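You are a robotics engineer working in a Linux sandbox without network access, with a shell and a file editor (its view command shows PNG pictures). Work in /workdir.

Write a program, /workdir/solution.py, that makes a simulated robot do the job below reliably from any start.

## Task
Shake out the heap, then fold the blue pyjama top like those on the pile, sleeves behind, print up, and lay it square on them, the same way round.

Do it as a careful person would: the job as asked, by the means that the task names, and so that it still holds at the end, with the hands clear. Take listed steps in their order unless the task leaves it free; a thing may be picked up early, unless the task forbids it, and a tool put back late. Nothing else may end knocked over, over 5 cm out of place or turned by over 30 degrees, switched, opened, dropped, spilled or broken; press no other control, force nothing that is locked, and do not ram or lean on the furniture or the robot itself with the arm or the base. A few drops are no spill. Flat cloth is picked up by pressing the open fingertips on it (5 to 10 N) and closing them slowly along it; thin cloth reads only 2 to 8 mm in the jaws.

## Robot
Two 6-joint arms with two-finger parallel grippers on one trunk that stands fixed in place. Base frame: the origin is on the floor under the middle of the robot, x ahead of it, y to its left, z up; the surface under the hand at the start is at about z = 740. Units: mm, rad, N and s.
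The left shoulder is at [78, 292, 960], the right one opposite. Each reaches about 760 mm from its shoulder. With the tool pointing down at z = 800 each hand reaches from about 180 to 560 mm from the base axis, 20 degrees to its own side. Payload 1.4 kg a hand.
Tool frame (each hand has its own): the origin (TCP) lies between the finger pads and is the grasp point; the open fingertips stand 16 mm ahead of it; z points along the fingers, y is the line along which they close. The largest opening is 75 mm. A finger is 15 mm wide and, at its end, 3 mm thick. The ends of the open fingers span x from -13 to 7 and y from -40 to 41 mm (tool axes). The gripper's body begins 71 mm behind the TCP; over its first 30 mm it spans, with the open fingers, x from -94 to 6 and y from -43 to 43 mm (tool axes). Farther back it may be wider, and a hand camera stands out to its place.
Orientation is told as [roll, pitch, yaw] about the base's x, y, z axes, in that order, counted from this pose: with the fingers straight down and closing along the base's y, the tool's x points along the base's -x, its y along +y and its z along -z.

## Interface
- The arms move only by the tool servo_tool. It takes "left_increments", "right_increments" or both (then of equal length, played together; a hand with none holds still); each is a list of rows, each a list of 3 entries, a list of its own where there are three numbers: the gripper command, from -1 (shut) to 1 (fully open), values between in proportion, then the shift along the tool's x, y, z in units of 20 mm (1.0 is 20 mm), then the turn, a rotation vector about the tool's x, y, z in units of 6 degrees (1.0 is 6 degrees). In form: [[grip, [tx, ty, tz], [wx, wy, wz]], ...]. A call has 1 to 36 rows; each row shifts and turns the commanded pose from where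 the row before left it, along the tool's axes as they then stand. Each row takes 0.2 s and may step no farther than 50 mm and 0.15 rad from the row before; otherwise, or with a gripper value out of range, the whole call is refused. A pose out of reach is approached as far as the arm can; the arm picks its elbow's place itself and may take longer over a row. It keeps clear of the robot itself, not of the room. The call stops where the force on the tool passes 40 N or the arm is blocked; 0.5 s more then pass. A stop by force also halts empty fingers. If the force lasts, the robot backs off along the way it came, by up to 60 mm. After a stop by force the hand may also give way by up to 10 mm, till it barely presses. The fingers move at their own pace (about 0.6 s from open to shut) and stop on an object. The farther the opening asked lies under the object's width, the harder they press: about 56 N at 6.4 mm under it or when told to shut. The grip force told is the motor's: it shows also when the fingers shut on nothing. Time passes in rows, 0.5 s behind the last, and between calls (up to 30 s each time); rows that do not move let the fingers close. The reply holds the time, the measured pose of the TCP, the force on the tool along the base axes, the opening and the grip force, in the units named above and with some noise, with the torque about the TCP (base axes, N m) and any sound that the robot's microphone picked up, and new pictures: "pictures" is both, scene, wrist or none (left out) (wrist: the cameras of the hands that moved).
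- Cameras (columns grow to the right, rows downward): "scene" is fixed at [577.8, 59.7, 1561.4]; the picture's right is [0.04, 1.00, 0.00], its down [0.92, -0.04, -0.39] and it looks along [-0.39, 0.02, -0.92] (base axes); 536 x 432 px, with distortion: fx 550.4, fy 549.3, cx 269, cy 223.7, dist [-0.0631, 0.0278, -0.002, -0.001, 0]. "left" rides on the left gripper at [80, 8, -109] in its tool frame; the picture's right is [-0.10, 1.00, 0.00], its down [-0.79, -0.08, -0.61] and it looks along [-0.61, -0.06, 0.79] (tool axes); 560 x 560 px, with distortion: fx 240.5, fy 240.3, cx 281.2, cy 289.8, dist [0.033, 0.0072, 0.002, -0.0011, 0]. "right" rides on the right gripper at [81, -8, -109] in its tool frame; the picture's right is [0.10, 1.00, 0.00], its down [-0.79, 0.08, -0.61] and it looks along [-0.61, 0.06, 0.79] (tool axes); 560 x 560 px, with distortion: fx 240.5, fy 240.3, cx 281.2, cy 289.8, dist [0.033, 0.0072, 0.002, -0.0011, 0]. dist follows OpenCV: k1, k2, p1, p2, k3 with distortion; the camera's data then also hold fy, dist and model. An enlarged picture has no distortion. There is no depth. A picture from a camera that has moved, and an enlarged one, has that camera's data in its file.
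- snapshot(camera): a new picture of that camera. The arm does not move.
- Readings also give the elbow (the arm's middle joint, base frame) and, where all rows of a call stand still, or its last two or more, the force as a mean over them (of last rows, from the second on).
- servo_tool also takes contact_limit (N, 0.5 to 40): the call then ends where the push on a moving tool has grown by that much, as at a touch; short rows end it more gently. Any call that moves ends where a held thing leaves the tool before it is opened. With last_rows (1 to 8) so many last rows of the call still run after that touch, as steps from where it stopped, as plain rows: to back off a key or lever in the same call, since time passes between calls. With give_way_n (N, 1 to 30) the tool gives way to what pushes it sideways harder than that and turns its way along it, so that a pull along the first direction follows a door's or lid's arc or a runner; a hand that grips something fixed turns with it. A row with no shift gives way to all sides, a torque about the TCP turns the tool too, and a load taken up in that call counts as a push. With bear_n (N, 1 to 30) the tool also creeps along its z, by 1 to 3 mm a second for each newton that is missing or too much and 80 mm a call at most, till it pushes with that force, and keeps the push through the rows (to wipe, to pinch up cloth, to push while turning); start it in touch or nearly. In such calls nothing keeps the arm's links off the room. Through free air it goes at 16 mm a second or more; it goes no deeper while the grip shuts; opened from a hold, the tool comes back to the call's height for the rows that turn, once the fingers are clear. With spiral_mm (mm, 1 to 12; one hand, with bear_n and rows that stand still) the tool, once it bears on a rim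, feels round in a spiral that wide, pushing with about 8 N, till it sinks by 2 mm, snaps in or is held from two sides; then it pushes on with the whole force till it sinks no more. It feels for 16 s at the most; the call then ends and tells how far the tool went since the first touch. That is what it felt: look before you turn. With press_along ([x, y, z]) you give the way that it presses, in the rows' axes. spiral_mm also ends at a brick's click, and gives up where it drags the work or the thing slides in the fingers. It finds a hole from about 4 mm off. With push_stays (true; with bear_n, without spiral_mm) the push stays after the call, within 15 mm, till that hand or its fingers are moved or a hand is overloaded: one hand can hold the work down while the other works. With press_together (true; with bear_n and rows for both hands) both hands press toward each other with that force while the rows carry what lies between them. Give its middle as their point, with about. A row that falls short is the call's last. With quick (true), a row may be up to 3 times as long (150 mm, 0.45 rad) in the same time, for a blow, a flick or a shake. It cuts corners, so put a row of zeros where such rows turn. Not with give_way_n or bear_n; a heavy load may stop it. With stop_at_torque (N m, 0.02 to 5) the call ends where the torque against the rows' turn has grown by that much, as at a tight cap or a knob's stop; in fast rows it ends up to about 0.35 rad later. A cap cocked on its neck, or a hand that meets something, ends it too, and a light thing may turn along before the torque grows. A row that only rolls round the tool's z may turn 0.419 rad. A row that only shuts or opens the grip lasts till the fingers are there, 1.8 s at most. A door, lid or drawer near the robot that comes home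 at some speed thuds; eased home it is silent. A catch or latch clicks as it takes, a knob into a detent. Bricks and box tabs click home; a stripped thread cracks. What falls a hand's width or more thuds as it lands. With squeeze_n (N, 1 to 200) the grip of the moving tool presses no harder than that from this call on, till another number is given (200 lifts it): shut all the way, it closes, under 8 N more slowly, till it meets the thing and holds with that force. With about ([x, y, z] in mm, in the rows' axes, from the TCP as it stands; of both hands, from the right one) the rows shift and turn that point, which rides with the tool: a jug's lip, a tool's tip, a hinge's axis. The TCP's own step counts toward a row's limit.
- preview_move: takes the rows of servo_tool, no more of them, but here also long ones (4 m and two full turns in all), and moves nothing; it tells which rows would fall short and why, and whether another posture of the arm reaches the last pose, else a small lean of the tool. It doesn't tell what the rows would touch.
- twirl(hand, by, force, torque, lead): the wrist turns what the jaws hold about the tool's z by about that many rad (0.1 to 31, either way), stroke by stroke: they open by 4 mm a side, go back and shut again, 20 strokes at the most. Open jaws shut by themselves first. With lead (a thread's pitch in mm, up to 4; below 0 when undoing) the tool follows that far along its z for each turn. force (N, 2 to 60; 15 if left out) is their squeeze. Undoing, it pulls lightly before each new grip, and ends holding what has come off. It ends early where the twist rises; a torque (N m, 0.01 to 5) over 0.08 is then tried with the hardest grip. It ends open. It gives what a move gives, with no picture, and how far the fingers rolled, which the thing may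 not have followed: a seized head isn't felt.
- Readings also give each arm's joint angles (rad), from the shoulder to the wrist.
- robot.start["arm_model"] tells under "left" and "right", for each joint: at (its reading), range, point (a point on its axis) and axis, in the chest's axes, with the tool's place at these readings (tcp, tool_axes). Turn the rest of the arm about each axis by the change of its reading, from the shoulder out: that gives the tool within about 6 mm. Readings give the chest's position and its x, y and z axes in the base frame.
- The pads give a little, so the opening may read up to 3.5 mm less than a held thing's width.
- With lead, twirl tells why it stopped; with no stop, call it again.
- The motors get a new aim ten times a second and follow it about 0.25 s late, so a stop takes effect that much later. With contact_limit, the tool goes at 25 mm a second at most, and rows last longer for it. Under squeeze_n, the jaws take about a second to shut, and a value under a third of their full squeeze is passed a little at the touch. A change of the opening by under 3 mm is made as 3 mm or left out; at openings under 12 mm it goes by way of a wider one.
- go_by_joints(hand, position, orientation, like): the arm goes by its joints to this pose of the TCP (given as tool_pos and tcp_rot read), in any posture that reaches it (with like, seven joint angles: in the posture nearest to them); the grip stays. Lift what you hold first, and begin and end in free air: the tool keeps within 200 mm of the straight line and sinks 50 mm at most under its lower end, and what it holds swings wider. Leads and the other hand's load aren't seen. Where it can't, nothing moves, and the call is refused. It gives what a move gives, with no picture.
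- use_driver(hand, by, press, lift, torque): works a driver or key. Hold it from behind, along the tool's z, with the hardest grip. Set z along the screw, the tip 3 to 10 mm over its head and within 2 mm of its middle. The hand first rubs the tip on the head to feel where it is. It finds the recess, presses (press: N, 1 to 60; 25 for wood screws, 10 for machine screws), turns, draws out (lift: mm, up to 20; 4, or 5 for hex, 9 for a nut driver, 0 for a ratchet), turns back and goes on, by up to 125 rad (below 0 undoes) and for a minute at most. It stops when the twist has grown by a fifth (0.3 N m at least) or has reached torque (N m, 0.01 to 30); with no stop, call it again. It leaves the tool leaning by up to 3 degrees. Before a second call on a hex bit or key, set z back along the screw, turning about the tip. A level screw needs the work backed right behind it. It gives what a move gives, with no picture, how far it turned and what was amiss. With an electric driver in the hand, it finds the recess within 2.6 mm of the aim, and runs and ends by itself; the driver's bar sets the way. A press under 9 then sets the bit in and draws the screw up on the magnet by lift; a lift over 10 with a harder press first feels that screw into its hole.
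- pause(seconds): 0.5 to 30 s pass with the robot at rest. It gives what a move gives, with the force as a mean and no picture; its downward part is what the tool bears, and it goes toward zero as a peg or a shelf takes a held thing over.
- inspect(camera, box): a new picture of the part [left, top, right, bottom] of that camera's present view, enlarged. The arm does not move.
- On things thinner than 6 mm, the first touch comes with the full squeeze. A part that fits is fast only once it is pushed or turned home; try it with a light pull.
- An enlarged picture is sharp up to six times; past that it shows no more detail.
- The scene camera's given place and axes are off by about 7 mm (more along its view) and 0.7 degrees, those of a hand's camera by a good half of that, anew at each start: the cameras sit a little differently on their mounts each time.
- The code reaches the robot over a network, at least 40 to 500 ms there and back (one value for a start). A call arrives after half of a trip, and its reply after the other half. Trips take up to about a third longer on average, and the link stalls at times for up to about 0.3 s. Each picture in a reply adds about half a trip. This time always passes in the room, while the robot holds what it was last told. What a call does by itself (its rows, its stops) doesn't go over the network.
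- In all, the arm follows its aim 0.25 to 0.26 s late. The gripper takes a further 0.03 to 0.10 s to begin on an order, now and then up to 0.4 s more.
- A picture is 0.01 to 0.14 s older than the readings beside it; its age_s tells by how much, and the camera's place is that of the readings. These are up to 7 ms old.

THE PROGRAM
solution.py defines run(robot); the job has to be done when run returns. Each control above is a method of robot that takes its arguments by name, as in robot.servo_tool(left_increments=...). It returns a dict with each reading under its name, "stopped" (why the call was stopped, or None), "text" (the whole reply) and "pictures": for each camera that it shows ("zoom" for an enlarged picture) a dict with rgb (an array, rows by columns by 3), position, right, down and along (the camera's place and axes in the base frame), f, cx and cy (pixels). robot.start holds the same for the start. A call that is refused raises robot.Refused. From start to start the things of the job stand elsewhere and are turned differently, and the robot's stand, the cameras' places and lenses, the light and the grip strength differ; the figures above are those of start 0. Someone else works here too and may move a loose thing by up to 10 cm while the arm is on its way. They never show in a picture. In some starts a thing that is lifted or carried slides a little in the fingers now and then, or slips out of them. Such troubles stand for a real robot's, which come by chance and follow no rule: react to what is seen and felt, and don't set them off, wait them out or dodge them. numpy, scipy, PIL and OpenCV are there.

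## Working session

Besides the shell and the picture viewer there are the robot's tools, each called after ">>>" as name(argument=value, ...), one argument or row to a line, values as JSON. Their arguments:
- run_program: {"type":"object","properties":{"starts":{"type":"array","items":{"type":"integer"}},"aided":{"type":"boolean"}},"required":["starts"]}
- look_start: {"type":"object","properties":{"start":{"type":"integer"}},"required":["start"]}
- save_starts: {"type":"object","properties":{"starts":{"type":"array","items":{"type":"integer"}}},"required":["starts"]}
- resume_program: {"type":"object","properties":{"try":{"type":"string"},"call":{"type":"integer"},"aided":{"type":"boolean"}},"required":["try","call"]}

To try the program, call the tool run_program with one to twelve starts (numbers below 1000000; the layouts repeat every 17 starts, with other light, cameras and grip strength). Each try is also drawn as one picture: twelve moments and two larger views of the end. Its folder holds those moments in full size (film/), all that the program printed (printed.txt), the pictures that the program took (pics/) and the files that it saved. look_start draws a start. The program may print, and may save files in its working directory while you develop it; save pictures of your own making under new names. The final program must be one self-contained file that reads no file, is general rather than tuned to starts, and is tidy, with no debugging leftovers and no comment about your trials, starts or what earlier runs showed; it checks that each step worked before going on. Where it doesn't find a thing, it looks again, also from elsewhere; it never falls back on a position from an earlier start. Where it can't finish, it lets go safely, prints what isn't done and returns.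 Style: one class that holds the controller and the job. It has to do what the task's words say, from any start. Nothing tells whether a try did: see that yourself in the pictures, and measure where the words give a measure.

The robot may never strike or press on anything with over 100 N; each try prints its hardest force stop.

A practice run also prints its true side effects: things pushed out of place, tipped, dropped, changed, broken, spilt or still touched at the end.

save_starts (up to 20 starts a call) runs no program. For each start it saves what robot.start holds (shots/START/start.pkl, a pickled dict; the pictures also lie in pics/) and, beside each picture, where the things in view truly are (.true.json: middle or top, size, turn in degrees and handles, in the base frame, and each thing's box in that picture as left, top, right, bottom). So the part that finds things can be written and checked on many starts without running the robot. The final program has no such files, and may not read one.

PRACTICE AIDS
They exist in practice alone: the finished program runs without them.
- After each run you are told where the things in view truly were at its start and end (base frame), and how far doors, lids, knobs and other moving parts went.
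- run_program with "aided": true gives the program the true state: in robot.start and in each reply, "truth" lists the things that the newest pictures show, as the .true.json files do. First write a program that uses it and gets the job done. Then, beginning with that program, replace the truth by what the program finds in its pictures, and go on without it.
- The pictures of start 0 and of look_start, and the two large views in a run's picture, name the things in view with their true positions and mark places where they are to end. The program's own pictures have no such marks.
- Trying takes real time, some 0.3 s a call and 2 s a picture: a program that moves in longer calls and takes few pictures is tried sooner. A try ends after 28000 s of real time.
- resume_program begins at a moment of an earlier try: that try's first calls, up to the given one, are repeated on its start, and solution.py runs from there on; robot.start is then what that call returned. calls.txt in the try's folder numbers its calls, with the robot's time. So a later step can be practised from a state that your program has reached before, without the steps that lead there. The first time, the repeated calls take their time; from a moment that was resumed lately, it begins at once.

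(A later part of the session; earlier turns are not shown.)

```bash
cd /workdir; cat dev/f_room.py dev/g_pile.py
```

```text
    # ------------------------------------------------------------------ room

    def survey(self):
        """Calibrates the cameras, and finds the heap, the pile and the table; gives the heap's outline."""
        views = [self.view_of(hand, self.reply["pictures"][hand]) for hand in HANDS]
        for left, right in SURVEY:
            self.travel({"left": radial_pose("left", *left), "right": radial_pose("right", *right)}, pictures="wrist")
            views += [self.view_of(hand, self.reply["pictures"][hand]) for hand in HANDS]
        self.calibrate(views)
        views = [self.locate(view) for view in views]
        self.home = self.pile = self.see_pile(Frame(next(self.search(views, "upper", PILE_Z, ["right"])), 0))
        outline = self.find_top(views[2:])
        self.find_table(views, np.array([self.home.origin, self.cells_of(outline).mean(axis=0)]))
        return outline

    def search(self, views, name, z, hands):
        """Gives the middles of a mask's patches within reach of hands: first those in views, then looking round."""
        grid = Frame((0, 0), 0, (-400, 900), (-1150, 1000), 5.0)
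        near = np.any([np.linalg.norm(grid.points(z) - ARM_BASE[hand], axis=2) < 850 for hand in hands], axis=0)
        for left, right in ((0, -95), (45, -50), (-30, 0), (None, None)):
            for patch in self.patches(views, grid, [z], name):
                if 6000 < patch.sum() * grid.cell ** 2 < 160000 and near[patch].mean() > 0.7:
                    yield grid.cells(patch).mean(axis=0)
            if left is not None:
                views = self.pictures_from({"left": radial_pose("left", 240, left, 1130, 18),
                                            "right": radial_pose("right", 240, right, 1130, 12)})
        raise Unfinished("the %s is not to be seen" % ("blue top" if name == "top" else "pile"))

    def find_top(self, views, z=TABLE_Z + 4):
        """The outline of the blue top; looks again until the views show all of it."""
        for back in (260, 340, 180):
            grid = Frame(next(self.search(views, "top", z, HANDS)), 0)
            mask = self.silhouette(views, grid, z)
            seen = np.any([self.on_grid(view, grid, z)[0] for view in views], axis=0)
            if mask.any() and seen[ndimage.binary_dilation(mask, iterations=3)].mean() > 0.995:
                break
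            views = self.look(grid.origin, back)
        return Outline(grid, mask, z, views)

    @staticmethod
    def cells_of(outline):
        return outline.grid.xy(*outline.grid.cells(outline.mask).T)

    def pile_in(self, view, frame, covered):
        """The pile's frame (toward the collars) near a guessed one, or None if a view doesn't show enough of it."""
        name, heights, half = (("pile", (TABLE_Z + 10, PILE_Z + 18), (110, 92)) if covered else
                               ("upper", (PILE_Z - 12, PILE_Z - 2), (104, 85)))
        for shift, twist in ((120, 44 if covered else 90), (20, 16)):
            score, frame = self.match(view, name, heights, box_pattern(half), frame, shift, twist)
        grid = frame.grid((-100, 100), (-80, 80))
        moon = grid.cells(self.on_grid(view, grid, heights[1], "moon")[1])
        self.note("pile score", round(float(score), 2), len(moon))
        if score < 0.55 or len(moon) < 100:
            return None
        frame = frame.moved(0, 0, 180 * (moon[:, 0].mean() > 0))
        return Frame(frame.origin, wrap(frame.heading))

    def see_pile(self, guess, covered=False, hand="right"):
        """The pile's frame, seen from above; looks again, and then round the table, if it isn't near a guess."""
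        view = self.look_down(guess.origin, hand)
        others = self.search([view], "top" if covered else "upper", PILE_Z, [hand])
        while not (found := self.pile_in(view, guess, covered)):
            guess = Frame(next(others), guess.heading)
            view = self.look_down(guess.origin, hand)
        return found

    def find_table(self, views, things):
        """Finds the table's edges as the nearest sharp lines along the room's axes beyond things that lie on it."""
        ends = []
        for view in views:
            rays = np.stack(view["lines"][:2], axis=1) @ view["rotation"].T
            rays = rays[(rays[..., 2] < -0.2).all(axis=1) & (view["lines"][2] > 30)]
            points = view["position"] - rays / rays[..., 2:] * (view["position"][2] - TABLE_Z)
            shares = np.linspace(0.1, 0.9, 9)[:, None]
            u, v = self.project(view, points[:, :1] * shares + points[:, 1:] * (1 - shares))
            step = cv2.morphologyEx(cv2.GaussianBlur(view["rgb"].mean(axis=2), (0, 0), 1), cv2.MORPH_GRADIENT, np.ones((5, 5)))
            ends.append(points[np.median(ndimage.map_coordinates(step, [v, u], order=1), axis=1) > 0.05, :, :2])
        ends = np.concatenate(ends)
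        ends = ends[np.linalg.norm(ends[:, :, None] - things, axis=3).max(axis=1).min(axis=1) > 260]
        self.table = []
        for heading in self.room_yaw + np.arange(4) * 90:
            outward, along = Frame((0, 0), heading).st(ends).transpose(2, 1, 0)
            inside = Frame((0, 0), heading).st(things)
            keep = (np.ptp(outward, axis=0) < 0.05 * np.ptp(along, axis=0)) & (outward[0] > inside[:, 0].max() + 90)
            lengths = np.ptp(np.clip(along, inside[:, 1].min() - 130, inside[:, 1].max() + 130), axis=0)[keep]
            offsets = outward.mean(axis=0)[keep]
            edges = offsets[(np.abs(offsets[:, None] - offsets) < 12) @ lengths > 250]
            self.table.append((unit(heading), np.median(edges[edges < edges.min() + 20]) if len(edges) else inside[:, 0].max() + 150))

    def on_table(self, xy):
        """How far points lie inside the table's edges."""
        return np.min([edge - xy @ outward for outward, edge in self.table], axis=0)

    def off_walls(self, xy):
        """How far points lie from the table's edges that face away from the robot; a wall may stand there."""
        return np.min([edge - xy @ outward for outward, edge in self.table if edge > 0], axis=0)

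    @staticmethod
    def off_pile(xy, origin, heading):
        """How far points lie outside a pile at a place."""
        along, across = ((np.abs(((xy - origin) * unit(heading + turned)).sum(axis=-1))) for turned in (0, 90))
        return np.maximum(along - PILE_HALF[0], across - PILE_HALF[1])

    def places(self, usual, most_twist, cloth, reaches, avoid=None):
        """Places near the usual one (x, y, heading) for a step, best first: costs, origins, headings and cloth points.

        cloth lists points (s, t) on both sides, with the most that each may overhang the table; they stay off the pile
        to avoid. reaches gives, for each hand, points (s, t) with their easy and utmost distance from its base, and
        their easy and least distance from the box to keep out of.
        """
        x, y, twist = np.mgrid[-144:205:12, -384:385:12, -30:31:5].reshape(3, -1)
        origins = np.c_[x, y] + usual[:2]
        headings = usual[2] + twist + np.mean([azimuth(hand, origins) - azimuth(hand, usual[:2]) for hand in HANDS], axis=0)

        def placed(s, t):
            return origins + s[..., None] * unit(headings) + t[..., None] * unit(headings + 90)

        s, t, overhang = np.array([(s, side * t, overhang) for s, t, overhang in cloth for side in (1, -1)]).T[..., None]
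        cloth = placed(s, t)
        costs = (np.hypot(x, y) / 100) ** 2 + (twist / 12) ** 2 + hardship(twist, 0, most_twist)
        costs += hardship(self.on_table(cloth), np.maximum(35 - overhang, 10), -overhang).sum(axis=0)
        if avoid:
            costs += hardship(self.off_pile(cloth, avoid.origin, avoid.heading), 45, 10).sum(axis=0)
        for hand, points in reaches.items():
            s, t, *limits = np.array(points).T[..., None]
            costs += (hardship(np.linalg.norm(placed(s, t) - ARM_BASE[hand][:2], axis=2), *limits[:2])
                      + hardship(off_box(placed(s, t), KEEP_OUT), *limits[2:])).sum(axis=0)
        best = np.argsort(costs)[:2000]
        return costs[best], origins[best], headings[best], cloth[:, best]

    def plan_layout(self):
        """Chooses where the top is spread, where it is folded in half, and where the pile takes it."""
        reaches = {hand: [(160, side * 250, 710, 750, 30, 0), (-155, side * 250, 640, 660, 60, 15), (120, side * 135, 630, 660, 30, 0),
                          (215, side * 135, 735, 765, 30, 0), (-188, side * 135, 640, 660, 45, 5)]
                   for hand, side in zip(HANDS, (1, -1))}
        cloth = [(-190, 155, 40), (-110, 215, 80), (0, 150, -15), (70, 200, 70), (125, 150, 0), (200, 55, 30)]
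        _, origins, headings, _ = self.places((500, -10, 0), 60, cloth, reaches, self.home)
        self.spread_at = Frame(origins[0], headings[0]).moved(-500, 0)
        reaches = {"left": [(-104, 140, 630, 660, 45, 10), (176, 140, 730, 765, 60, 30), (-92, -86, 590, 640, 80, 30)],
                   "right": [(-104, -140, 630, 660, 90, 20), (176, -140, 730, 765, 60, 30), (68, -86, 545, 610, 80, 30)]}
        cloth = [(-114, 160, 80), (-50, 190, 100), (10, 200, 100), (60, 160, 60), (90, 110, 10), (114, 55, 10), (114, 0, 10), (-105, 90, 10)]
        costs, origins, headings, cloth = self.places((530, 126, -55), 35, cloth, reaches, self.home)
        reaches = {"left": [(-80, -80, 630, 740, 90, 30), (-80, 140, 750, 800, 30, 0)],
                   "right": [(75, -80, 620, 650, 75, 30), (0, 0, 550, 600, 110, 70)]}
        pile_costs, piles, pile_headings, _ = self.places((480, -210, -60), 15, [(*PILE_HALF, 40), (*-PILE_HALF, 40)], reaches)
        pile_costs = pile_costs + 0.7 * self.push_costs((480, -210, -60))(np.c_[piles, pile_headings][None])[0]
        clear = [self.off_pile(points[:, None], piles, pile_headings).min(axis=0) for points in cloth[4:14].transpose(1, 0, 2)]
        costs = costs[:, None] + pile_costs + hardship(np.array(clear, np.float32), 45, 5)
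        half, pile = np.unravel_index(costs.argmin(), costs.shape)
        self.halve_at = Frame(origins[half], headings[half]).moved(-114, 0)
        self.pile_at = Frame(piles[pile], pile_headings[pile])
        self.note("costs", round(costs.min()), half, pile)

    # ------------------------------------------------------------------ pile

    def draw_pile(self, pile, goal):
        """Presses the right hand's open fingertips on the pile and slides it round the arm's base toward a frame."""
        base = ARM_BASE["right"][:2]
        first, last = pile.origin - base, goal.origin - base
        swing = wrap(bearing(last) - bearing(first))
        grip = pile.st(pile.origin - np.clip(np.linalg.norm(first) - 520, 0, 85) * unit(bearing(first)))
        twist = swing + np.clip(wrap(goal.heading - pile.heading - swing), -125, 125) * (0.6 if np.linalg.norm(first) > 650 else 1)
        # The pile turns along only while it slides, so a short way goes by a detour.
        way, detour = [], np.clip(40 + 1.5 * abs(twist) - np.linalg.norm(last - first) / 2, 0, 70)
        for share in np.linspace(0, 1, int(np.linalg.norm(last - first) / 70 + abs(twist) / 40 + detour / 30) + 2):
            radius = np.linalg.norm(first) * (1 - share) + np.linalg.norm(last) * share
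            radius += (max(radius - detour, 370) - radius) * np.sin(np.pi * share)
            frame = Frame(base + radius * unit(bearing(first) + swing * share), pile.heading + twist * share)
            heading = bearing(first) + (swing - twist) * (0.1 if np.linalg.norm(first) > 650 else 0.3) + twist * share
            cost, poses = self.arranged({"right": at_height(frame.xy(*grip), PILE_Z)}, {"right": attitude(heading, 0)},
                                        {"right": way[-1][1] if way else attitude(heading, 20)}, twist=3, level=0.02)
            if np.isinf(cost):
                break
            way.append(poses["right"])
        if len(way) < 2:
            raise Unfinished("the pile is out of reach")
        self.opening["right"] = 75.0
        if not self.travel({"right": raised(way[0], 50)}):
            return
        self.move({"right": raised(way[0], 5)}, step=25, settle=1)
        lag = np.clip(self.pose("right")[0][2] - way[0][0][2] - 5, -8, 8)
        self.move({"right": raised(way[0], -36 - lag)}, step=15, settle=1)
        start, sunk = self.pose("right")[0], self.aim("right")[0][2] - way[0][0][2]
        if self.move({"right": [raised(pose, sunk) for pose in way[1:]]}, step=22, settle=1):
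            short = (way[-1][0] - way[0][0]) - (self.pose("right")[0] - start)
            self.move({"right": (self.aim("right")[0] + at_height(short, 0), way[-1][1])}, step=22, settle=1)
        position, rotation = self.pose("right")
        self.move({"right": [(at_height(position, self.aim("right")[0][2]), rotation), (position + UP * 70, rotation)]}, step=30)

    def fetch_pile(self):
        """Slides the pile to where both hands reach it."""
        self.park("left")
        seen = self.see_pile(self.pile)
        self.home, self.pile, self.pile_away = seen if self.pile is self.home else self.home, seen, True
        for leeway in (1.0, 1.0, 1.0, 1.3, 1.6):
            self.draw_pile(self.pile, self.pile_at)
            self.pile = self.see_pile(self.pile_at)
            off, turned = self.pile_at.offset_of(self.pile)
            if off < 40 * leeway and turned < 20 * leeway:
                return
        raise Unfinished("the pile does not come within reach of both hands")

    def pushes(self, states, kinds):
        """For piles (x, y, heading) and pushes on a side (offsets along it, slants, lengths): the piles after them,
        the fingertips' first and last places, the mean bearings into the side, and what they cost each hand.
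        """
        side, offset, slant, length = (part.ravel() for part in np.meshgrid(np.arange(4), *kinds))
        normal = states[0, 2] + 90 * side
        depth, half = PILE_HALF[side % 2] - 1, PILE_HALF[1 - side % 2]
        along, turned = offset * half, np.zeros(len(side))
        first = states[:, None, :2] - depth[:, None] * unit(normal) + along[:, None] * unit(normal + 90)
        last = first + length[:, None] * unit(normal + slant)
        # The pile swings out ahead of the fingertips against the table's friction, and they slip a little along its side.
        for _ in range(12):
            inward, sideways = unit(slant - turned).T * length / 12
            swing = -(along * inward + depth * sideways * PUSH_GRIP) / (PILE_GYRATION ** 2 + along ** 2 + depth ** 2 * PUSH_GRIP)
            along, turned = along + (1 - PUSH_GRIP) * (sideways + swing * depth), turned + np.degrees(swing)
        middle = last + depth[:, None] * unit(normal + turned) - along[:, None] * unit(normal + turned + 90)
        fits = (np.abs(slant - turned) < 36) & (np.abs(turned) < 42) & (np.abs(along) < 0.8 * half)
        fits = fits & (self.on_table(middle) > np.minimum(75, self.on_table(states[:, None, :2]) + 1))
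        fits = {hand: fits.copy() for hand in HANDS}
        for hand, point in itertools.product(HANDS, (first - 40 * unit(normal), last)):
            radial = point - ARM_BASE[hand][:2]
            radius = np.linalg.norm(radial, axis=2)
            outward = (radial * unit(normal)).sum(axis=2) / radius
            fits[hand] &= (radius < np.minimum(588 + 135 * outward, 650)) & (radius > 220 + 30 * outward)
            fits[hand] &= (off_box(point - 30 * unit(normal), KEEP_OUT) > 12) & (self.on_table(point) > 10)
            for back in (0, 120):
                fits[hand] &= self.off_walls(point - back * unit(normal) + 45 * radial / radius[..., None]) > 55
        efforts = {hand: np.where(fits[hand], PUSH_EFFORT[hand], np.float32("inf")) for hand in HANDS}
        return np.dstack([middle, states[:, 2:] + turned]), first, last, normal + turned / 2, efforts

    def misplacement(self, states):
        """How bad it is to leave piles (x, y, heading) as they lie, in pushes."""
        off = np.linalg.norm(states[..., :2] - self.home.origin, axis=-1)
        return np.minimum((off / 12) ** 2 + (wrap(states[..., 2] - self.home.heading) / 8) ** 2, 60)

    def push_costs(self, near):
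        """A function that tells for piles (x, y, heading) near one about how many pushes it takes to bring them home."""
        home = np.array([*self.home.origin, self.home.heading])
        here = np.array([*near[:2], home[2] + wrap(near[2] - home[2])])
        cell, border = np.array([20.0, 20.0, 7.5]), np.array([8, 8, 5])
        low = np.floor(np.minimum(here - home, 0) / cell) - border
        shape = (np.ceil(np.maximum(here - home, 0) / cell) + border - low + 1).astype(int)
        states = home + (np.moveaxis(np.indices(shape), 0, -1) + low) * cell

        def indices(states):
            return np.moveaxis(np.dstack([states[..., :2] - home[:2], wrap(states[..., 2] - home[2])]) / cell - low, -1, 0)

        targets = []
        for layer in states.transpose(2, 0, 1, 3):
            outcomes, *_, efforts = self.pushes(layer.reshape(-1, 3), ([-0.65, -0.35, 0, 0.35, 0.65], [-18, 0, 18], [40, 90, 160]))
            cells = np.ravel_multi_index(indices(outcomes).round().astype(int), shape, mode="clip").astype(np.int32)
            targets.append((cells, np.minimum(*efforts.values())))
        staying = costs = self.misplacement(states)
        for _ in range(12):
            likely = ndimage.gaussian_filter(costs, (0.55, 0.55, 0.75), mode="constant", cval=60.0)
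            moving = np.stack([(effort + likely.ravel()[cells]).min(axis=1) for cells, effort in targets], axis=1)
            costs = np.minimum(staying, moving.reshape(shape))
        return lambda states: np.minimum(self.misplacement(states) + 0.5,
                                         ndimage.map_coordinates(likely, indices(states), order=1, cval=60.0))

    def push_way(self, hand, first, last, normal):
        """Poses for a push with the shut fingers, whose front stands nearly upright, or None."""
        poses, count = [], int(np.linalg.norm(last - first) / 32) + 2
        spin = azimuth(hand, first) - normal
        first, last = np.array([first, last]) + PUSH_SHORT * unit(azimuth(hand, (first + last) / 2))
        for point in [first - 40 * unit(normal), first - 20 * unit(normal), *np.linspace(first, last, count)]:
            wish = attitude(normal, PUSH_LEAN + (FINGER_SLANTS @ unit(spin)).max(), spin)
            cost, found = self.arranged({hand: at_height(point, PUSH_Z)}, {hand: wish},
                                        {hand: poses[-1][1] if poses else wish}, twist=30, lean=8, rises=(0,) if poses else (0, 90))
            pose = found[hand]
            edges = np.c_[np.tan(np.radians(FINGER_SLANTS)), np.ones(4)] @ pose[1].T
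            centres = spheres(hand, pose, joints_for(hand, pose))[:, :2]
            if (np.isinf(cost) or (edges[:, :2] @ unit(normal) / edges[:, 2]).max() > 0.06
                    or (self.off_walls(centres) - SPHERE_RADIUS).min() < -12
                    or poses and np.linalg.norm(to_rotvec(poses[-1][1].T @ pose[1])) > 0.3):
                return None
            poses.append(pose)
            spin = bearing(pose[1][:, 1]) - 90 - normal
        return poses

    def push_pile(self, hand, way):
        """Moves the shut fingertips along a way just over the table, each joint led by what its friction holds back."""
        if hand == "left":
            self.park("right")
        self.opening[hand] = 0.0
        before = joints_for(hand, raised(way[0], 90))
        done = self.travel({hand: raised(way[0], 90)})
        legs = [pose for start, end in zip(way, way[1:])
                for pose in self.between(hand, start, end, max(round(np.linalg.norm(end[0] - start[0]) / PUSH_LEG), 1), False)]
        lead, lag, heights = np.zeros(6), np.zeros(3), []
        for index, pose in enumerate(way[:1] + legs + way[-1:]):
            joints = joints_for(hand, pose)
            lead, before = np.clip(lead + 6 * (joints - before), -JOINT_LAG, JOINT_LAG), joints
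            position, rotation = pose_for(hand, joints + PUSH_LEAD * lead - JOINT_SAG)
            if not (done and self.play(self.rows_through({hand: [(position - lag, rotation)]}, 24))):
                break
            off = self.pose(hand)[0] - pose[0]
            # What friction holds back on the way down is let go as soon as the hand moves sideways.
            gain = 1.0 if off[2] < 0 else PUSH_GAIN if index else 0.0
            lag = np.clip(lag + off * (0.3, 0.3, gain), -16, (16, 16, 11))
            heights.append(round(off[2]))
        self.note("heights", heights)
        self.last_push = [tips_of(way[0]), tips_of(way[2]), tips_of(way[-1]), tips_of(self.pose(hand)), way[-1][1]]
        position, rotation = self.pose(hand)
        self.move({hand: [(position + (way[0][0] - way[2][0]) * 0.6 + UP * rise, rotation) for rise in (15, 100)]}, step=30)
        self.opening[hand] = 75.0
        if hand == "left":
            self.park("left")

    def next_push(self, pile, futile):
        """The best push for the pile, as a hand, its way and the frame that it leads to; None if none is worth it.

        futile lists the places where pushes began that led nowhere.
        """
        state = np.array([[*pile.origin, pile.heading]])
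        staying = self.misplacement(state)[0]
        outcomes, firsts, lasts, normals, efforts = self.pushes(
            state, (np.linspace(-0.65, 0.65, 11), np.linspace(-20, 20, 9), [20, 30] * int(staying < 15) + [40, 60, 90, 125, 160]))
        fresh = np.all([np.linalg.norm(firsts[0] - point, axis=1) > 45 for point in futile], axis=0)
        values, choices = np.where(fresh, self.pushes_home(outcomes)[0], np.inf), []
        for hand in HANDS:
            own = values + efforts[hand][0]
            best = own.reshape(44, -1).argmin(axis=1) + np.arange(0, len(own), len(own) // 44)
            choices += [(own[index], hand, index) for index in best if own[index] < staying]
        for _, hand, index in sorted(choices):
            if way := self.push_way(hand, firsts[0, index], lasts[0, index], normals[index]):
                return hand, way, Frame(outcomes[0, index], outcomes[0, index, 2])
        return None

    def return_pile(self, covered):
        """Pushes the pile back to where it lay."""
        self.park("left")
        self.pushes_home = self.push_costs([*self.pile.origin, self.pile.heading])
        # A top that overhangs the pile makes it seem shifted, by as much wherever it lies.
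        seen, futile = self.see_pile(self.pile, covered), []
        seeming = np.clip([*seen.st(self.pile.origin), wrap(self.pile.heading - seen.heading)], (-20, -20, -5), (20, 20, 5))
        self.pile = seen.moved(*seeming)
        for _ in range(20):
            self.note("pile at", self.pile.origin, round(self.pile.heading), "off", self.home.st(self.pile.origin), round(wrap(self.pile.heading - self.home.heading)))
            push = self.next_push(self.pile, futile)
            if push is None:
                break
            hand, way, expected = push
            self.note("push to", hand, expected.origin, round(expected.heading))
            self.push_pile(hand, way)
            before, self.pile = self.pile, self.see_pile(expected, covered).moved(*seeming)
            futile = futile + [tips_of(way[2])[:2]] if np.dot(before.offset_of(self.pile), (1, 2)) < 12 else []
        self.pile_away = False
        off, turned = self.home.offset_of(self.pile)
        if off > 40 or turned > 24:
            raise Unfinished("the pile is %d mm and %d degrees from where it lay" % (off, turned))
```

```bash
cd /workdir; cat dev/h_job.py; cat dev/z_dev.py; cat dev/exp22.py dev/exp16.py; cat tmp/tang.py
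```

```text
    # ------------------------------------------------------------------- job

    def see_top(self, guess, s, z):
        """The top's outline from above a guessed frame's place s, and its own frame, from its print at height z."""
        outline = self.find_top(self.look(guess.xy(s, 0)), (TABLE_Z + 2 + z) / 2)
        frames = {view["camera"]: frame for view in outline.views if (frame := self.print_frame(view, guess, z))}
        if not frames:
            raise Setback("the print does not show")
        moon = np.mean([frame.xy(*MOON) for frame in frames.values()], axis=0)
        self.print_offsets = {hand: np.clip(frame.xy(*MOON) - moon, -20, 20) for hand, frame in frames.items()}
        return outline, Frame(moon, bearing(sum(unit(frame.heading) for frame in frames.values()))).moved(*-MOON)

    def cuffs(self, outline, heaped):
        """The sleeves' ends, the left hand's first.

        They lie beside the print if that shows, else at a heap's two ends, else about where the hands last laid them.
        """
        cells = self.cells_of(outline)
        hull = cv2.convexHull(cells.astype(np.float32))[:, 0].astype(float)
        guess = Frame(cells.mean(axis=0), self.spread_at.heading + 160).moved(*-MOON)
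        top = np.ptp(hull, axis=0).max() > 300 and self.print_frame(outline.views[-1], guess, outline.z, 130, 80)
        if top or not heaped:
            s, t = (top or self.spread_at.moved(CUFF_LAY[-1][0] + 105, 0, 180)).st(hull).T
            return hull[[np.argmax(side * t - 0.5 * np.abs(s - 105)) for side in (-1, 1)]]
        apart = np.linalg.norm(hull[:, None] - hull, axis=2)
        ends = hull[list(np.unravel_index(apart.argmax(), apart.shape))]
        return ends[np.argsort(ends @ unit(-55))]

    def draw_closer(self, outline, point, goal):
        """Draws the cloth at a point, or as near to it as a hand reaches, some way toward a goal."""
        near, far = sorted(HANDS, key=lambda hand: np.linalg.norm(point - ARM_BASE[hand][:2]))
        cells = self.cells_of(outline._replace(mask=ndimage.binary_erosion(outline.mask, iterations=4)))
        beyond = np.maximum(np.linalg.norm(cells - ARM_BASE[near][:2], axis=1) - CUFF_REACH + 15, 0) + np.maximum(10 - self.on_table(cells), 0)
        point = cells[np.argmin(np.linalg.norm(cells - point, axis=1) + 10 * beyond)]
        self.park(far)
        self.pinch(self.grasps_at({near: at_height(point, TABLE_Z + 3)}, bearing(point - cells.mean(axis=0)) + CUFF_CLOSING, 30),
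                   outline, 30, hover=120)
        goal = point + np.clip(np.linalg.norm(point - ARM_BASE[far][:2]) - 580, 60, 190) * unit(bearing(goal - point))
        self.carry(self.ways_through([({near: at_height(point, TABLE_Z + 28)}, 15), ({near: at_height(goal, TABLE_Z + 14)}, 15)], twist=40), step=25)
        self.let_go([near], rise=110)

    def cuff_grasps(self, outline, heaped):
        """Grasps at the cuffs; a cuff that its hand cannot reach is first drawn closer."""
        for _ in range(4):
            ends = self.cuffs(outline, heaped)
            axis = bearing(ends[0] - ends[1])
            points = {hand: at_height(Frame(end, axis).xy(*inset), TABLE_Z + 3) for hand, end, inset in zip(HANDS, ends, CUFF_INSETS)}
            lacks = {hand: max(np.linalg.norm((point - ARM_BASE[hand])[:2]) - CUFF_REACH, -self.on_table(point[:2]))
                     for hand, point in points.items()}
            worse = max(HANDS, key=lacks.get)
            grasps = lacks[worse] < 0 and self.grasps_at(points, axis + CUFF_CLOSING, 20)
            if grasps:
                return grasps, outline
            self.draw_closer(outline, points[worse][:2], self.spread_at.xy(450, 130 if worse == "left" else -130))
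            outline = self.find_top(self.look(ends.mean(axis=0)))
        raise Setback("the top cannot be reached as it lies")

    def shake_out(self, outline, heaped):
        """Lifts the top by its cuffs, stretches and shakes it, and lays it on its front with the hem far and free."""
        self.pinch(*self.cuff_grasps(outline, heaped), CUFF_OPENING, hover=120, force=6)
        frame, spins = self.spread_at, (0, CUFF_SPIN)
        self.carry({hand: raised(self.aim(hand), 120) for hand in HANDS})
        self.carry(self.pair(frame, [(450, 260, 30)], 350, 15, spins), by_joints=True)
        for width in (420, 460, 500):
            self.carry(self.pair(frame, [(440, 350, 35)], width, 15, spins), settle=1)
            if width - self.hands_apart() > 22:
                break
        width = min(width, self.hands_apart() + 10)
        self.shake(80, 2)
        self.carry(self.pair(frame, CUFF_LAY[:1], width, 15, spins), step=35, settle=2)
        self.carry(self.pair(frame, CUFF_LAY[1:], width, 15, spins), step=38)
        self.let_go(opening=30)
        return self.find_top(self.look(frame.xy(450, 0)))

    def spread(self, outline):
        """Lifts the top by the corners of its hem and lays it flat on its back."""
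        frame = self.spread_at
        cells = frame.st(self.cells_of(outline))
        cells = cells[cells[:, 0] > cells[:, 0].max() - 110]
        corners = np.array([cells[np.argmax(cells @ (1, 0.8 * side))] for side in (1, -1)])
        hem = Frame(frame.xy(*corners.mean(axis=0)), frame.heading + bearing(corners[0] - corners[1]) - 90)
        width = np.linalg.norm(corners[0] - corners[1])
        self.note("hem", corners.round().tolist(), round(width))
        if not 270 < width < 340:
            raise Setback("the hem does not lie free")
        points = self.abreast(hem, [(-HEM_INSET[0], 2, 0)], width - 2 * HEM_INSET[1])[0][0]
        self.pinch(self.grasps_at(points, hem.heading + HEM_CLOSING, 25), outline, HEM_OPENING, force=6)
        width = self.hands_apart() + HEM_TAUT
        self.carry(self.ways_through(self.abreast(frame, [(560, 150, 30), (460, 400, 45)], width - 20), heading=frame.heading, twist=25))
        self.carry(self.ways_through(self.abreast(frame, [(460, 480, 55)], width), heading=frame.heading, twist=25), settle=1)
        self.note("hem width", round(width), round(self.hands_apart()))
        self.shake(80, 2)
        self.lay(self.ways_through(self.abreast(frame, HEM_LAY, width), heading=frame.heading, twist=25), 4)

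    def lay(self, ways, rest):
        """Carries the top to the start of ways, lets it come to rest, lays it along them and lets go."""
        self.carry({hand: way[0] for hand, way in ways.items()}, step=35, settle=rest)
        self.carry({hand: way[1:] for hand, way in ways.items()}, step=30, settle=1)
        self.let_go()

    def halve(self, leeway):
        """Lifts the flat top by its sides at half its length, and lays it down with the lower half behind."""
        outline, top = self.see_top(self.spread_at.moved(HEM_LAY[-1][0] + 405, 0, 180), 200, TABLE_Z + 6)
        cells = top.st(self.cells_of(outline))
        sides = np.array([np.percentile(np.r_[0, cells[np.abs(cells[:, 0] - s) < 6, 1]], (0, 100)) for s in (250, 280, 310)]).mean(axis=0)
        self.note("FLAT", round(top.heading), "s", cells[:, 0].min().round(), cells[:, 0].max().round(), "sides", sides)
        if max(np.abs(sides - (-153, 153)).max(), cells[:, 0].min() - 10, 395 - cells[:, 0].max()) > 22 * leeway:
            raise Setback("the top does not lie flat")
        middle = top.moved(HALF_LENGTH, sides.mean(), 180 + MID_SKEW)
        points = self.abreast(middle, [(0, 2, 0)], np.ptp(sides) - 2 * MID_INSET)[0][0]
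        self.pinch(self.grasps_at(points, middle.heading + 180, reversal=1.2), outline, MID_OPENING, by_print=top.heading)
        width = self.hands_apart() + MID_TAUT
        self.carry(self.ways_through(self.abreast(middle, [(0, 100, 15), (0, 200, 25), (0, 290, 30)], width), twist=25), step=40)
        self.shake(40, 1)
        self.note("mid width", round(np.ptp(sides) - 2 * MID_INSET), round(width), round(self.hands_apart()))
        self.lay(self.ways_through(self.abreast(self.halve_at, HALF_LAY, width), wrap(self.halve_at.heading - middle.heading),
                                   self.halve_at.heading, twist=HALF_TWIST), 3)

    def see_half(self, leeway):
        """The halved top's outline, its frame and its length from the collar to the fold."""
        outline, printed = self.see_top(self.halve_at.moved(228, 0, 180), 120, TABLE_Z + 14)
        cells, across = printed.st(self.cells_of(outline)), np.arange(-90, 91, 10)
        slope, length = np.polyfit(across, [cells[np.abs(cells[:, 1] - t) < 5, 0].max(initial=0) for t in across], 1)
        skew = np.degrees(np.arctan(slope))
        top = printed.moved(*MOON, -skew / 2).moved(*-MOON)
        cells = top.st(self.cells_of(outline))
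        body = cells[np.abs(cells[:, 1]) < SIDE_FOLD, 0]
        self.note("HALF L", round(length), "skew", round(skew, 1), "packet", cells.min(axis=0).round(), cells.max(axis=0).round(), "body", body.min().round())
        if max(abs(length - 216) / 15, abs(skew) / 4.5, abs(body.min() - 4) / 17) > leeway:
            raise Setback("the fold across the top is not straight")
        return outline, top, length

    def pile_offsets(self):
        """How far across the pile each hand finds it from where the right one saw it."""
        self.park("right")
        s, t = OFFSET_GAIN * np.clip(self.pile.st(self.see_pile(self.pile, hand="left").origin), -20, 20)
        return {hand: at_height(self.pile.xy(s, across) - self.pile.origin, 0) for hand, across in zip(HANDS, (t, 0))}

    def fold_onto_pile(self, leeway):
        """Lifts the halved top along one side's fold, so that this sleeve hangs behind, and lays it on the pile over the other."""
        offsets = self.pile_offsets()
        outline, top, length = self.see_half(1.5 * leeway)
        cells = top.st(self.cells_of(outline))
        # The pinch at the shoulder has to catch the hem below it too.
        ends = {"right": np.clip(2 * length - 416, 26, 50) + SHOULDER_INSET,
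                "left": cells[np.abs(cells[:, 1] - SIDE_FOLD) < 6, 0].max() - FOLD_INSET}
        points = {hand: at_height(top.xy(ends[hand], SIDE_FOLD), TABLE_Z + 3) for hand in HANDS}
        grasps = self.pinch(self.grasps_at(points, top.heading + 90, leans=LINE_LEANS), outline, LINE_OPENING, force=LINE_FORCE, spread=30,
                            by_print=top.heading + 90)
        if self.reply["right_finger_gap"] < LINE_GAP:
            self.note("thin", self.reply["right_finger_gap"])
            self.jaws(["right"], LINE_OPENING)
            self.move({"right": raised(self.pose("right"), 30)})
            self.press_and_close({"right": grasps["right"]}, LINE_OPENING, LINE_FORCE + 2)
        middle, width = (ends["left"] + ends["right"]) / 2, self.hands_apart() + LINE_TAUT
        line = top.moved(middle, SIDE_FOLD, -90)
        self.carry(self.ways_through(self.abreast(line, [(5, 60, 5), (30, 200, 15), (40, 340, 25)], width), 0, line.heading, LINE_TWIST,
                                     grasps, LINE_LEANS), step=40)
        # While the pile is pushed home, the top creeps a little ahead on it.
        creep = CREEP * Frame(self.pile.origin, self.pile.heading + wrap(self.home.heading - self.pile.heading) / 2).st(self.home.origin)
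        across = self.pile.moved(*(length / 2 - middle + LAY_FORWARD, 0) - creep, 90)
        self.lay_on_pile(across, width, offsets, wrap(across.heading - line.heading), grasps)
        self.jaws(HANDS, 25)
        self.move({hand: backed(self.aim(hand), 30) for hand in HANDS}, step=20)
        self.move(self.ways_through([({hand: tips_of(self.aim(hand)) + at_height(30 * unit(across.heading + side * 90), 70)
                                       for hand, side in zip(HANDS, (1, -1))}, 10)], twist=40), step=30)

    def lay_on_pile(self, across, width, offsets, turned, grasps, leans=LAY_LEANS):
        # Hanging, the top leans toward its fold, so the hands stay toward the collar by a share of their height.
        stations = [({hand: point + offsets[hand] + at_height(LAY_SHEAR * (point[2] - PILE_Z) * unit(self.pile.heading), 0)
                      for hand, point in points.items()}, tilt)
                    for points, tilt in self.abreast(across, PILE_LAY, width, PILE_Z)]
        ways = self.ways_through(stations, turned, across.heading, LINE_TWIST, grasps, leans)
        self.carry({hand: way[0] for hand, way in ways.items()}, step=35, settle=LAY_REST)
        self.note("line width", round(width), round(self.hands_apart()))
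        self.carry({hand: way[1:] for hand, way in ways.items()}, step=25, settle=1)

    def inspect_result(self):
        """How far the folded top's edges (fold, collar, and both sides) lie outside those of the pile."""
        self.park("left")
        view, grid = self.look_down(self.pile.origin), self.pile.grid((-220, 220), (-220, 220))
        cells = grid.cells((self.patches([view], grid, (PILE_Z + 6, PILE_Z + 20), "top") + [np.ones(grid.shape, bool)])[0])
        self.note("RESULT", cells.min(axis=0), cells.max(axis=0), "area", len(cells) * 4)

    def put_down(self):
        """Lays whatever the hands still hold on the table, lets go and lifts both hands clear."""
        place = self.halve_at if self.pile_away else self.spread_at.moved(330, 0)
        stations = self.abreast(place, [(180, 260, 30), (30, 30, 10)], np.clip(self.hands_apart(), 200, 280))
        holding = [hand for hand in HANDS if self.holds(hand)]
        for hand in HANDS:
            if hand not in holding:
                self.jaws([hand], 40.0)
                self.move({hand: raised(self.aim(hand), max(TABLE_Z + 120 - self.aim(hand)[0][2], 1))})
                self.park(hand)
        if holding:
            self.move(self.ways_through([({hand: points[hand] for hand in holding}, tilt) for points, tilt in stations], twist=90), step=30)
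            self.let_go(holding, 40.0, 110)

    def work(self):
        outline = self.survey()
        self.plan_layout()
        for leeway in (1.0, 1.2, 1.5, 2.0):
            try:
                self.spread(self.shake_out(outline, heaped=leeway == 1))
                self.halve(leeway)
                self.see_half(leeway)
                self.fetch_pile()
                self.fold_onto_pile(leeway)
                break
            except Setback as setback:
                self.note("SETBACK", setback)
                self.put_down()
                if self.pile_away:
                    self.return_pile(False)
                outline = self.find_top(self.look(self.spread_at.xy(480, 0)))
        else:
            raise Unfinished("the top is not folded")
        self.inspect_result()
        self.return_pile(True)
        self.park("right")

import os, time, pickle
np.set_printoptions(precision=1, suppress=True, linewidth=200, legacy='1.25')
KNOWN = ['t', 'chest position', 'chest axes', 'stops so far'] + [h + '_' + k for h in HANDS for k in ('tool_pos', 'tcp_rot', 'ft_force', 'moment', 'finger_gap', 'gripper_force', 'joint angles', 'elbow', 'mean force')]
class Dev(TopFolder):
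    def __init__(s, robot):
        s.logf = open('log.txt', 'w'); s.t0 = time.time(); s.nd = 0; s.seen = {}; s.track = []
        s.N = int(os.getcwd().split('start')[-1].split('_')[0])
        super().__init__(robot)
    def log(s, *a):
        s.logf.write(' '.join(str(x) for x in a) + '\n'); s.logf.flush()
    note = log
    def play(s, paths, **kw):
        ok = super().play(paths, **kw); L = s.reply
        for t in L.get('truth', []): s.seen[next((k for k in ('blue', 'orange', 'green') if k in t['name']), 'x')] = t
        if len(next(iter(paths.values()))) <= 36:
            s.log('t %.1f real %d' % (L['t'], time.time() - s.t0), [l for l in L['text'].split('\n') if l.split(':')[0] not in KNOWN and 'joints allow' not in l] or '',
              *['| %s %s e%s F%s g%s' % (h[0], np.round(p[-1][0]).astype(int), np.round(s.pose(h)[0] - p[-1][0]).astype(int), np.round(L[h+'_ft_force']).astype(int), L[h+'_finger_gap']) for h, p in paths.items()])
        return ok
    def dump(s, name, views, F, /, **extra):
        s.nd += 1; views = [dict({k: x for k, x in v.items() if k != 'masks'}, rgb=v['rgb'].astype(np.float16)) for v in views]
        state = {k: (('F', v.origin, v.heading) if isinstance(v, Frame) else v) for k, v in s.__dict__.items() if k not in ('robot', 'logf', 'reply', 'views', 'down') and not callable(v)}
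        pickle.dump(dict(state=state, views=views, truth=dict(s.seen), frame=(F.origin, F.heading), **extra), open('%02d_%s.pkl' % (s.nd, name), 'wb'))
    def true(s, key='orange'):
        t = s.seen.get(key); return t and Frame(t['centre'], t['yaw'] + 90)
    def shake_out(s, *a, **k):
        r = super().shake_out(*a, **k); s.dump('flap', r.views, s.spread_at); return r
    def see_top(s, guess, at, z):
        O, F = super().see_top(guess, at, z); s.dump('flat' if at > 150 else 'hem', O.views, F or guess); t = s.seen.get('blue')
        if t and F: s.log('TRUE neck', F.st(np.array(t['neck'])).round(), 'own', F.st(np.array(t['own_corners'])).round().astype(int).tolist(), 'top', t['top_z'])
        return O, F
    def cuffs(s, O, *a):
        r = super().cuffs(O, *a); s.dump('cuffs', O.views, Frame(r.mean(0), 0).moved(-210, 0), ends=r); s.log('cuffs', r.round().tolist()); return r
    def look_down(s, *a, **k):
        s.down = super().look_down(*a, **k); return s.down
    def see_pile(s, near, covered=False, hand='right'):
        try: Q = super().see_pile(near, covered, hand)
        except Unfinished: s.dump('pile', [s.down] if hasattr(s, 'down') else [], near.moved(114.5, 0, 180)); raise
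        T, G = s.true(), s.true('green'); s.dump('push' if covered else 'pile', [s.down], (T or Q).moved(114.5, 0, 180))
        if T and G: s.log('PILE', hand, 'true', T.origin, T.heading, 'seen', T.st(Q.origin), round(wrap(Q.heading - T.heading)), 'green', T.st(G.origin), G.heading - T.heading)
        if covered: s.score('score')
        if T and G: s.track.append((getattr(s, 'last_push', None), np.r_[T.origin, T.heading], np.r_[G.origin, G.heading], np.r_[Q.origin, Q.heading])); s.last_push = None; pickle.dump(s.track, open('track.pkl', 'wb'))
        return Q
    def score(s, tag):
        t, Q = s.seen.get('blue'), s.true()
        if t and Q: s.log(tag, 'corners', Q.st(np.array(t['corners'])).round().astype(int).tolist(), 'neck', Q.st(np.array(t['neck'])).round(), 'top', t['top_z'], 'own', Q.st(np.array(t['own_corners'])).round().astype(int).tolist())
    def inspect_result(s):
        r = super().inspect_result(); s.dump('end', [s.down], s.pile.moved(114.5, 0, 180)); s.score('SCORE'); return r
    def plan_layout(s):
        super().plan_layout(); s.log('LAYOUT', *[(F.origin.round(), round(F.heading)) for F in (s.home, s.spread_at.moved(500, 0), s.halve_at.moved(114, 0), s.pile_at)], [int(t[1]) for t in s.table])
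def run(robot):
    s = Exp(robot); V = VAR.get(s.N, {}); s.log(s.N, V); globals().update(V)
    try: s.work()
    except Exception as e:
        import traceback; s.log('EXC', repr(e)[:200], [(f.name, f.lineno) for f in traceback.extract_tb(e.__traceback__)])
LAYS = dict(l35=(35, 0), l10=(10, 0), m20=(-20, -8), y15=(10, 15))
class Exp(Dev):
    def return_pile(s, covered):
        if not covered: super().return_pile(covered)
    def carry(s, ways, **o):
        if o.get('settle') == LAY_REST: o['pictures'] = 'wrist'
        super().carry(ways, **o)
    def lay_on_pile(s, across, width, offsets, turned, grasps):
        names = list(LAYS); k = STARTS.index(s.N); names = (names[k % 3:3] + names[:k % 3])[::1 if k < 6 else -1] + names[3:]
        s.log('pinch pitch', [round(np.degrees(np.arcsin(-grasps[h][1][2, 0]))) for h in HANDS])
        for i, name in enumerate(names):
            if i: s.carry(s.ways_through(s.abreast(across, [(-40, 130, 40), (0, 240, 35), (0, 345, 30)], width, PILE_Z), turned, across.heading, LINE_TWIST, grasps, LINE_LEANS), step=40)
            lean, yaw = LAYS[name]
            super().lay_on_pile(across, width, offsets, turned, dict(grasps, left=(None, turn(2, yaw) @ grasps['left'][1])), dict(left=lean, right=0))
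            s.play({h: [s.aim(h) + (0.0,)] for h in HANDS}, pictures='both'); s.score('LAY ' + name); s.log('pitch', [round(np.degrees(np.arcsin(-s.aim(h)[1][2, 0]))) for h in HANDS])
            s.dump('lay', [s.close_view(h) for h in HANDS], s.pile.moved(114.5, 0, 180), tips={h: tips_of(s.pose(h)) for h in HANDS}, name=name, scene=s.reply['pictures']['scene'])
STARTS = [68, 69, 70, 71, 72, 73, 74, 76, 77, 78, 79, 80]
VAR = {}
PUSH = True
class Exp(Dev):
    def return_pile(s, covered):
        if PUSH or not covered: super().return_pile(covered)
    def lay_on_pile(s, *a):
        super().lay_on_pile(*a)
        s.play({h: [s.aim(h) + (0.0,)] for h in HANDS}, pictures='both'); s.score('LAY')
        s.dump('lay', [s.close_view(h) for h in HANDS], s.pile.moved(114.5, 0, 180), tips={h: tips_of(s.pose(h)) for h in HANDS})
VAR = {}
exec(open('/workdir/dev/off.py').read())
R=[]
for f in sorted(glob.glob('runs/%s_start*/*_lay.pkl'%sys.argv[1])):
    s,d=revive(f); t=d['truth']; 
    if 'orange' not in t: continue
    Q=Frame(t['orange']['centre'],t['orange']['yaw']+90); c=Q.st(np.array(t['blue']['corners'])); g=lambda a,b:c[np.argmax(c@(a,b))]
    out=[]
    for v,sg in zip(d['views'],(-1,1)):
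        m=s.colours(v); P=s.pile; cam=P.st(v['position'])
        # curtain across the line of sight through the far corner
        corner=np.array([sg*104.,85]); a=bearing(corner-cam); F=Frame(P.xy(*corner),P.heading+a-sg*90)
        u=np.arange(-70,71.); z=np.arange(745,835.); pts=np.dstack([np.broadcast_to(F.xy(u,0),(len(z),len(u),2)),np.broadcast_to(z[:,None],(len(z),len(u)))])
        U,V=s.project(v,pts); e=[]
        for n in ('top','upper'):
            k=cv2.remap(m[n].astype(np.float32),U,V,cv2.INTER_LINEAR).sum(0); e.append(u[k>3].max() if (k>3).any() else np.nan)
        out+=[*cam,v['position'][2]-782,*e]
    R.append([int(f.split('start')[1][:2]),*g(-1,1),*g(1,1),*g(-1,-1),*out])
    if d.get('name','l10')=='l10': print(np.array(R[-1]).round().astype(int))
R=np.array(R); np.save('tmp/tang.npy',R)
def fit(n,y,*x):
    X=np.c_[(np.ones(len(y)),)+x]; ok=np.isfinite(X).all(1); b=np.linalg.lstsq(X[ok],y[ok],rcond=None)[0]; print(n,'sd %.1f'%y.std(),b.round(2).tolist(),'res %.1f'%(y-X@b)[ok].std())
dl=R[:,10]-R[:,11]; mid=(R[:,1]+R[:,3])/2
fit('far fold',R[:,1],dl); fit('far mid',mid,dl); fit('far mid',mid,dl,R[:,15]); fit('far mid',mid,R[:,10],R[:,11],R[:,15]);fit('far mid',mid,R[:,10],R[:,15]); fit('far t',(R[:,2]+R[:,4])/2,dl,R[:,15]); fit('far t',(R[:,2]+R[:,4])/2,R[:,10],R[:,11],R[:,15]); fit('far mid',mid,R[:,10],R[:,11],R[:,15],R[:,16])
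```

```bash
cd /workdir; cat dev/st.py dev/off.py dev/mk.sh; ls runs/047_start70; export OMP_NUM_THREADS=1; python3 dev/st.py 047 '*' 'end' 1.6 6; grep -h -E "^SCORE" runs/047_start*/log.txt | cut -c1-200
```

```text
exec(open('/workdir/dev/off.py').read())
# usage: st.py run 'starts|*' 'name[:i],...' [res] [cols]   (i = index among the dumps of that name)
run=sys.argv[1]; starts=sys.argv[2].split(',') if sys.argv[2]!='*' else sorted([d.split('start')[1] for d in glob.glob(f'runs/{run}_start*')],key=lambda k:int(k.split('_')[0])); names=sys.argv[3].split(','); res=float(sys.argv[4]) if len(sys.argv)>4 else 2
ims=[]
for k in starts:
    for n in names:
        n,_,i=n.partition(':'); fs=sorted(glob.glob(f'runs/{run}_start{k}/[0-9]*_{n}.pkl'))
        if i: fs=fs[int(i):][:1]
        if not fs: ims.append(np.zeros((10,10,3),np.uint8)); continue
        for f in fs:
            s,d=revive(f); F=Frame(*d['frame']); sr,tr,z,k_=((-70,300),(-185,185),785 if n=='pile' else 800,.711) if n in('end','pile','push') else ((200,720),(-260,260),744,1) if n=='flap' else ((-146,374),(-260,260),750,1) if n=='hem' else ((-50,470),(-260,260),744,1)
            g=Frame(F.origin,F.heading,sr,tr,res*k_); P=g.points(z); acc=0; W=0
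            for v in d['views']:
                u,w=s.project(v,P); ok=cv2.remap(s.colours(v)['clear'].astype(np.uint8),u,w,cv2.INTER_NEAREST)*1e9/np.linalg.norm(P-v['position'],axis=-1)**3; ok=(ok/10)**16+1e-60*(u>0)
                acc=acc+cv2.remap(v['rgb'],u,w,cv2.INTER_CUBIC)*ok[...,None]; W=W+ok
            im=((acc/np.maximum(W,1e-90)[...,None]).clip(0,2)**0.8*235).clip(0,255).astype(np.uint8)
            c=lambda a,b:(int((b-tr[0])/g.cell),int((a-sr[0])/g.cell))
            if n in('end','pile','push'): cv2.rectangle(im,c(0,-95),c(229,95),(255,60,60),1)
            for e,col in zip(d.get('ends',[]),((255,0,0),(0,255,0))): cv2.circle(im,c(*F.st(e)),4,col,1)
            ims.append(label(im[::-1,::-1],f'{k} {os.path.basename(f)[:-4]}'))
save('tmp/a.png',grid(ims,int(sys.argv[5]) if len(sys.argv)>5 else 6))
import sys, glob, pickle, time, os; sys.path.insert(0,'/workdir/dev')
from vis import grid, label, save
src=''.join(open(f).read() for f in sorted(glob.glob('/workdir/dev/[a-y]_*.py'))); exec(compile(src,'core','exec'))
np.set_printoptions(precision=1, suppress=True, linewidth=200)
def revive(path):
    d=pickle.load(open(glob.glob(path)[0],'rb')); s=TopFolder.__new__(TopFolder); s.seat_error={h:np.zeros(3) for h in HANDS}; s.__dict__.update({k:Frame(*v[1:]) if isinstance(v,tuple) and v[:1]==('F',) else v for k,v in d['state'].items()}); s.note=lambda *a:None
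    for v in d['views']: v['rgb']=v['rgb'].astype(np.float32)
    return s,d
def plane(box,res,z):
    X,Y=np.meshgrid(np.arange(box[1],box[0],-res),np.arange(box[3],box[2],-res),indexing='ij'); return np.stack([X,Y,np.full(X.shape,z)],-1).astype(float)
def mosaic(s,views,box,res,z=740):
    P=plane(box,res,z); acc=np.zeros(P.shape); W=np.zeros(P.shape[:2])
    for v in views:
        u,w=s.project(v,P); im=cv2.remap(v['rgb'],u,w,cv2.INTER_LINEAR)*190
        ok=cv2.erode(((v['rgb'].max(-1)>0.36)|(v['rgb'].max(-1)>1.5*v['rgb'].min(-1)+0.02)).astype(np.uint8),np.ones((5,5)))
        ok=cv2.remap(ok,u,w,cv2.INTER_NEAREST)*1e9/np.linalg.norm(P-v['position'],axis=-1)**3
        acc+=im*ok[...,None]; W+=ok
    return (acc/np.maximum(W,1e-6)[...,None]).clip(0,255).astype(np.uint8)

def u8(v): return (v['rgb']*190).clip(0,255).astype(np.uint8)
def top(s,v,box,res,z=742): return cv2.remap(u8(v),*s.project(v,plane(box,res,z)),cv2.INTER_LINEAR)
def px(p,box,res): return (int(round((box[3]-p[1])/res)),int(round((box[1]-p[0])/res)))
#!/bin/bash
cd /workdir; cat dev/[a-y]_*.py dev/z_dev.py dev/$1.py > solution.py; python3 -c "import ast;ast.parse(open('solution.py').read())"
01_pile.pkl
02_cuffs.pkl
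03_flap.pkl
04_flat.pkl
05_hem.pkl
06_pile.pkl
07_pile.pkl
08_pile.pkl
09_pile.pkl
10_hem.pkl
11_lay.pkl
12_lay.pkl
13_lay.pkl
14_lay.pkl
15_end.pkl
calls.txt
film
film.png
log.txt
pics
printed.txt
solution.py
track.pkl
SCORE corners [[104, -89], [135, 86], [-85, 92], [-103, -67]] neck [112.   1.] top 812.0 own [[125, 22], [110, -36], [28, 49], [32, -38]]
SCORE corners [[120, -60], [123, 94], [-86, 119], [-91, -71]] neck [108.  -1.] top 818.0 own [[118, 57], [106, -4], [-11, 60], [19, 11]]
SCORE corners [[124, -78], [142, 92], [-72, 103], [-90, -61]] neck [120.  -1.] top 811.0 own [[123, 41], [118, -20], [41, 62], [55, -21]]
SCORE corners [[114, -67], [121, 82], [-104, 85], [-113, -74]] neck [82.  3.] top 818.0 own [[109, 5], [98, -53], [10, 40], [29, -37]]
SCORE corners [[85, -91], [92, 91], [-105, 102], [-106, -72]] neck [100.   8.] top 820.0 own [[75, 5], [74, -8], [47, 27], [-8, -37]]
SCORE corners [[96, -77], [107, 89], [-113, 78], [-111, -73]] neck [97. 19.] top 817.0 own [[98, 23], [95, -22], [44, 43], [7, -40]]
SCORE corners [[107, -91], [115, 92], [-104, 97], [-103, -69]] neck [100.   5.] top 817.0 own [[100, 21], [101, -40], [30, 44], [3, -34]]
SCORE corners [[85, -84], [121, 93], [-95, 102], [-96, -65]] neck [101.  23.] top 815.0 own [[120, 38], [115, -31], [31, 47], [2, -32]]
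SCORE corners [[105, -92], [126, 81], [-89, 91], [-102, -78]] neck [107.   1.] top 819.0 own [[111, 9], [111, -58], [24, 27], [2, -37]]
SCORE corners [[115, -86], [129, 84], [-87, 100], [-98, -74]] neck [101.   9.] top 821.0 own [[104, 15], [110, -31], [28, 46], [4, -27]]
SCORE corners [[107, -85], [128, 85], [-99, 91], [-99, -72]] neck [108.   9.] top 814.0 own [[117, 50], [95, 2], [33, 61], [19, -20]]
SCORE corners [[93, -86], [100, 92], [-112, 90], [-110, -76]] neck [101.   2.] top 813.0 own [[92, 25], [90, -27], [34, 38], [16, -36]]
```

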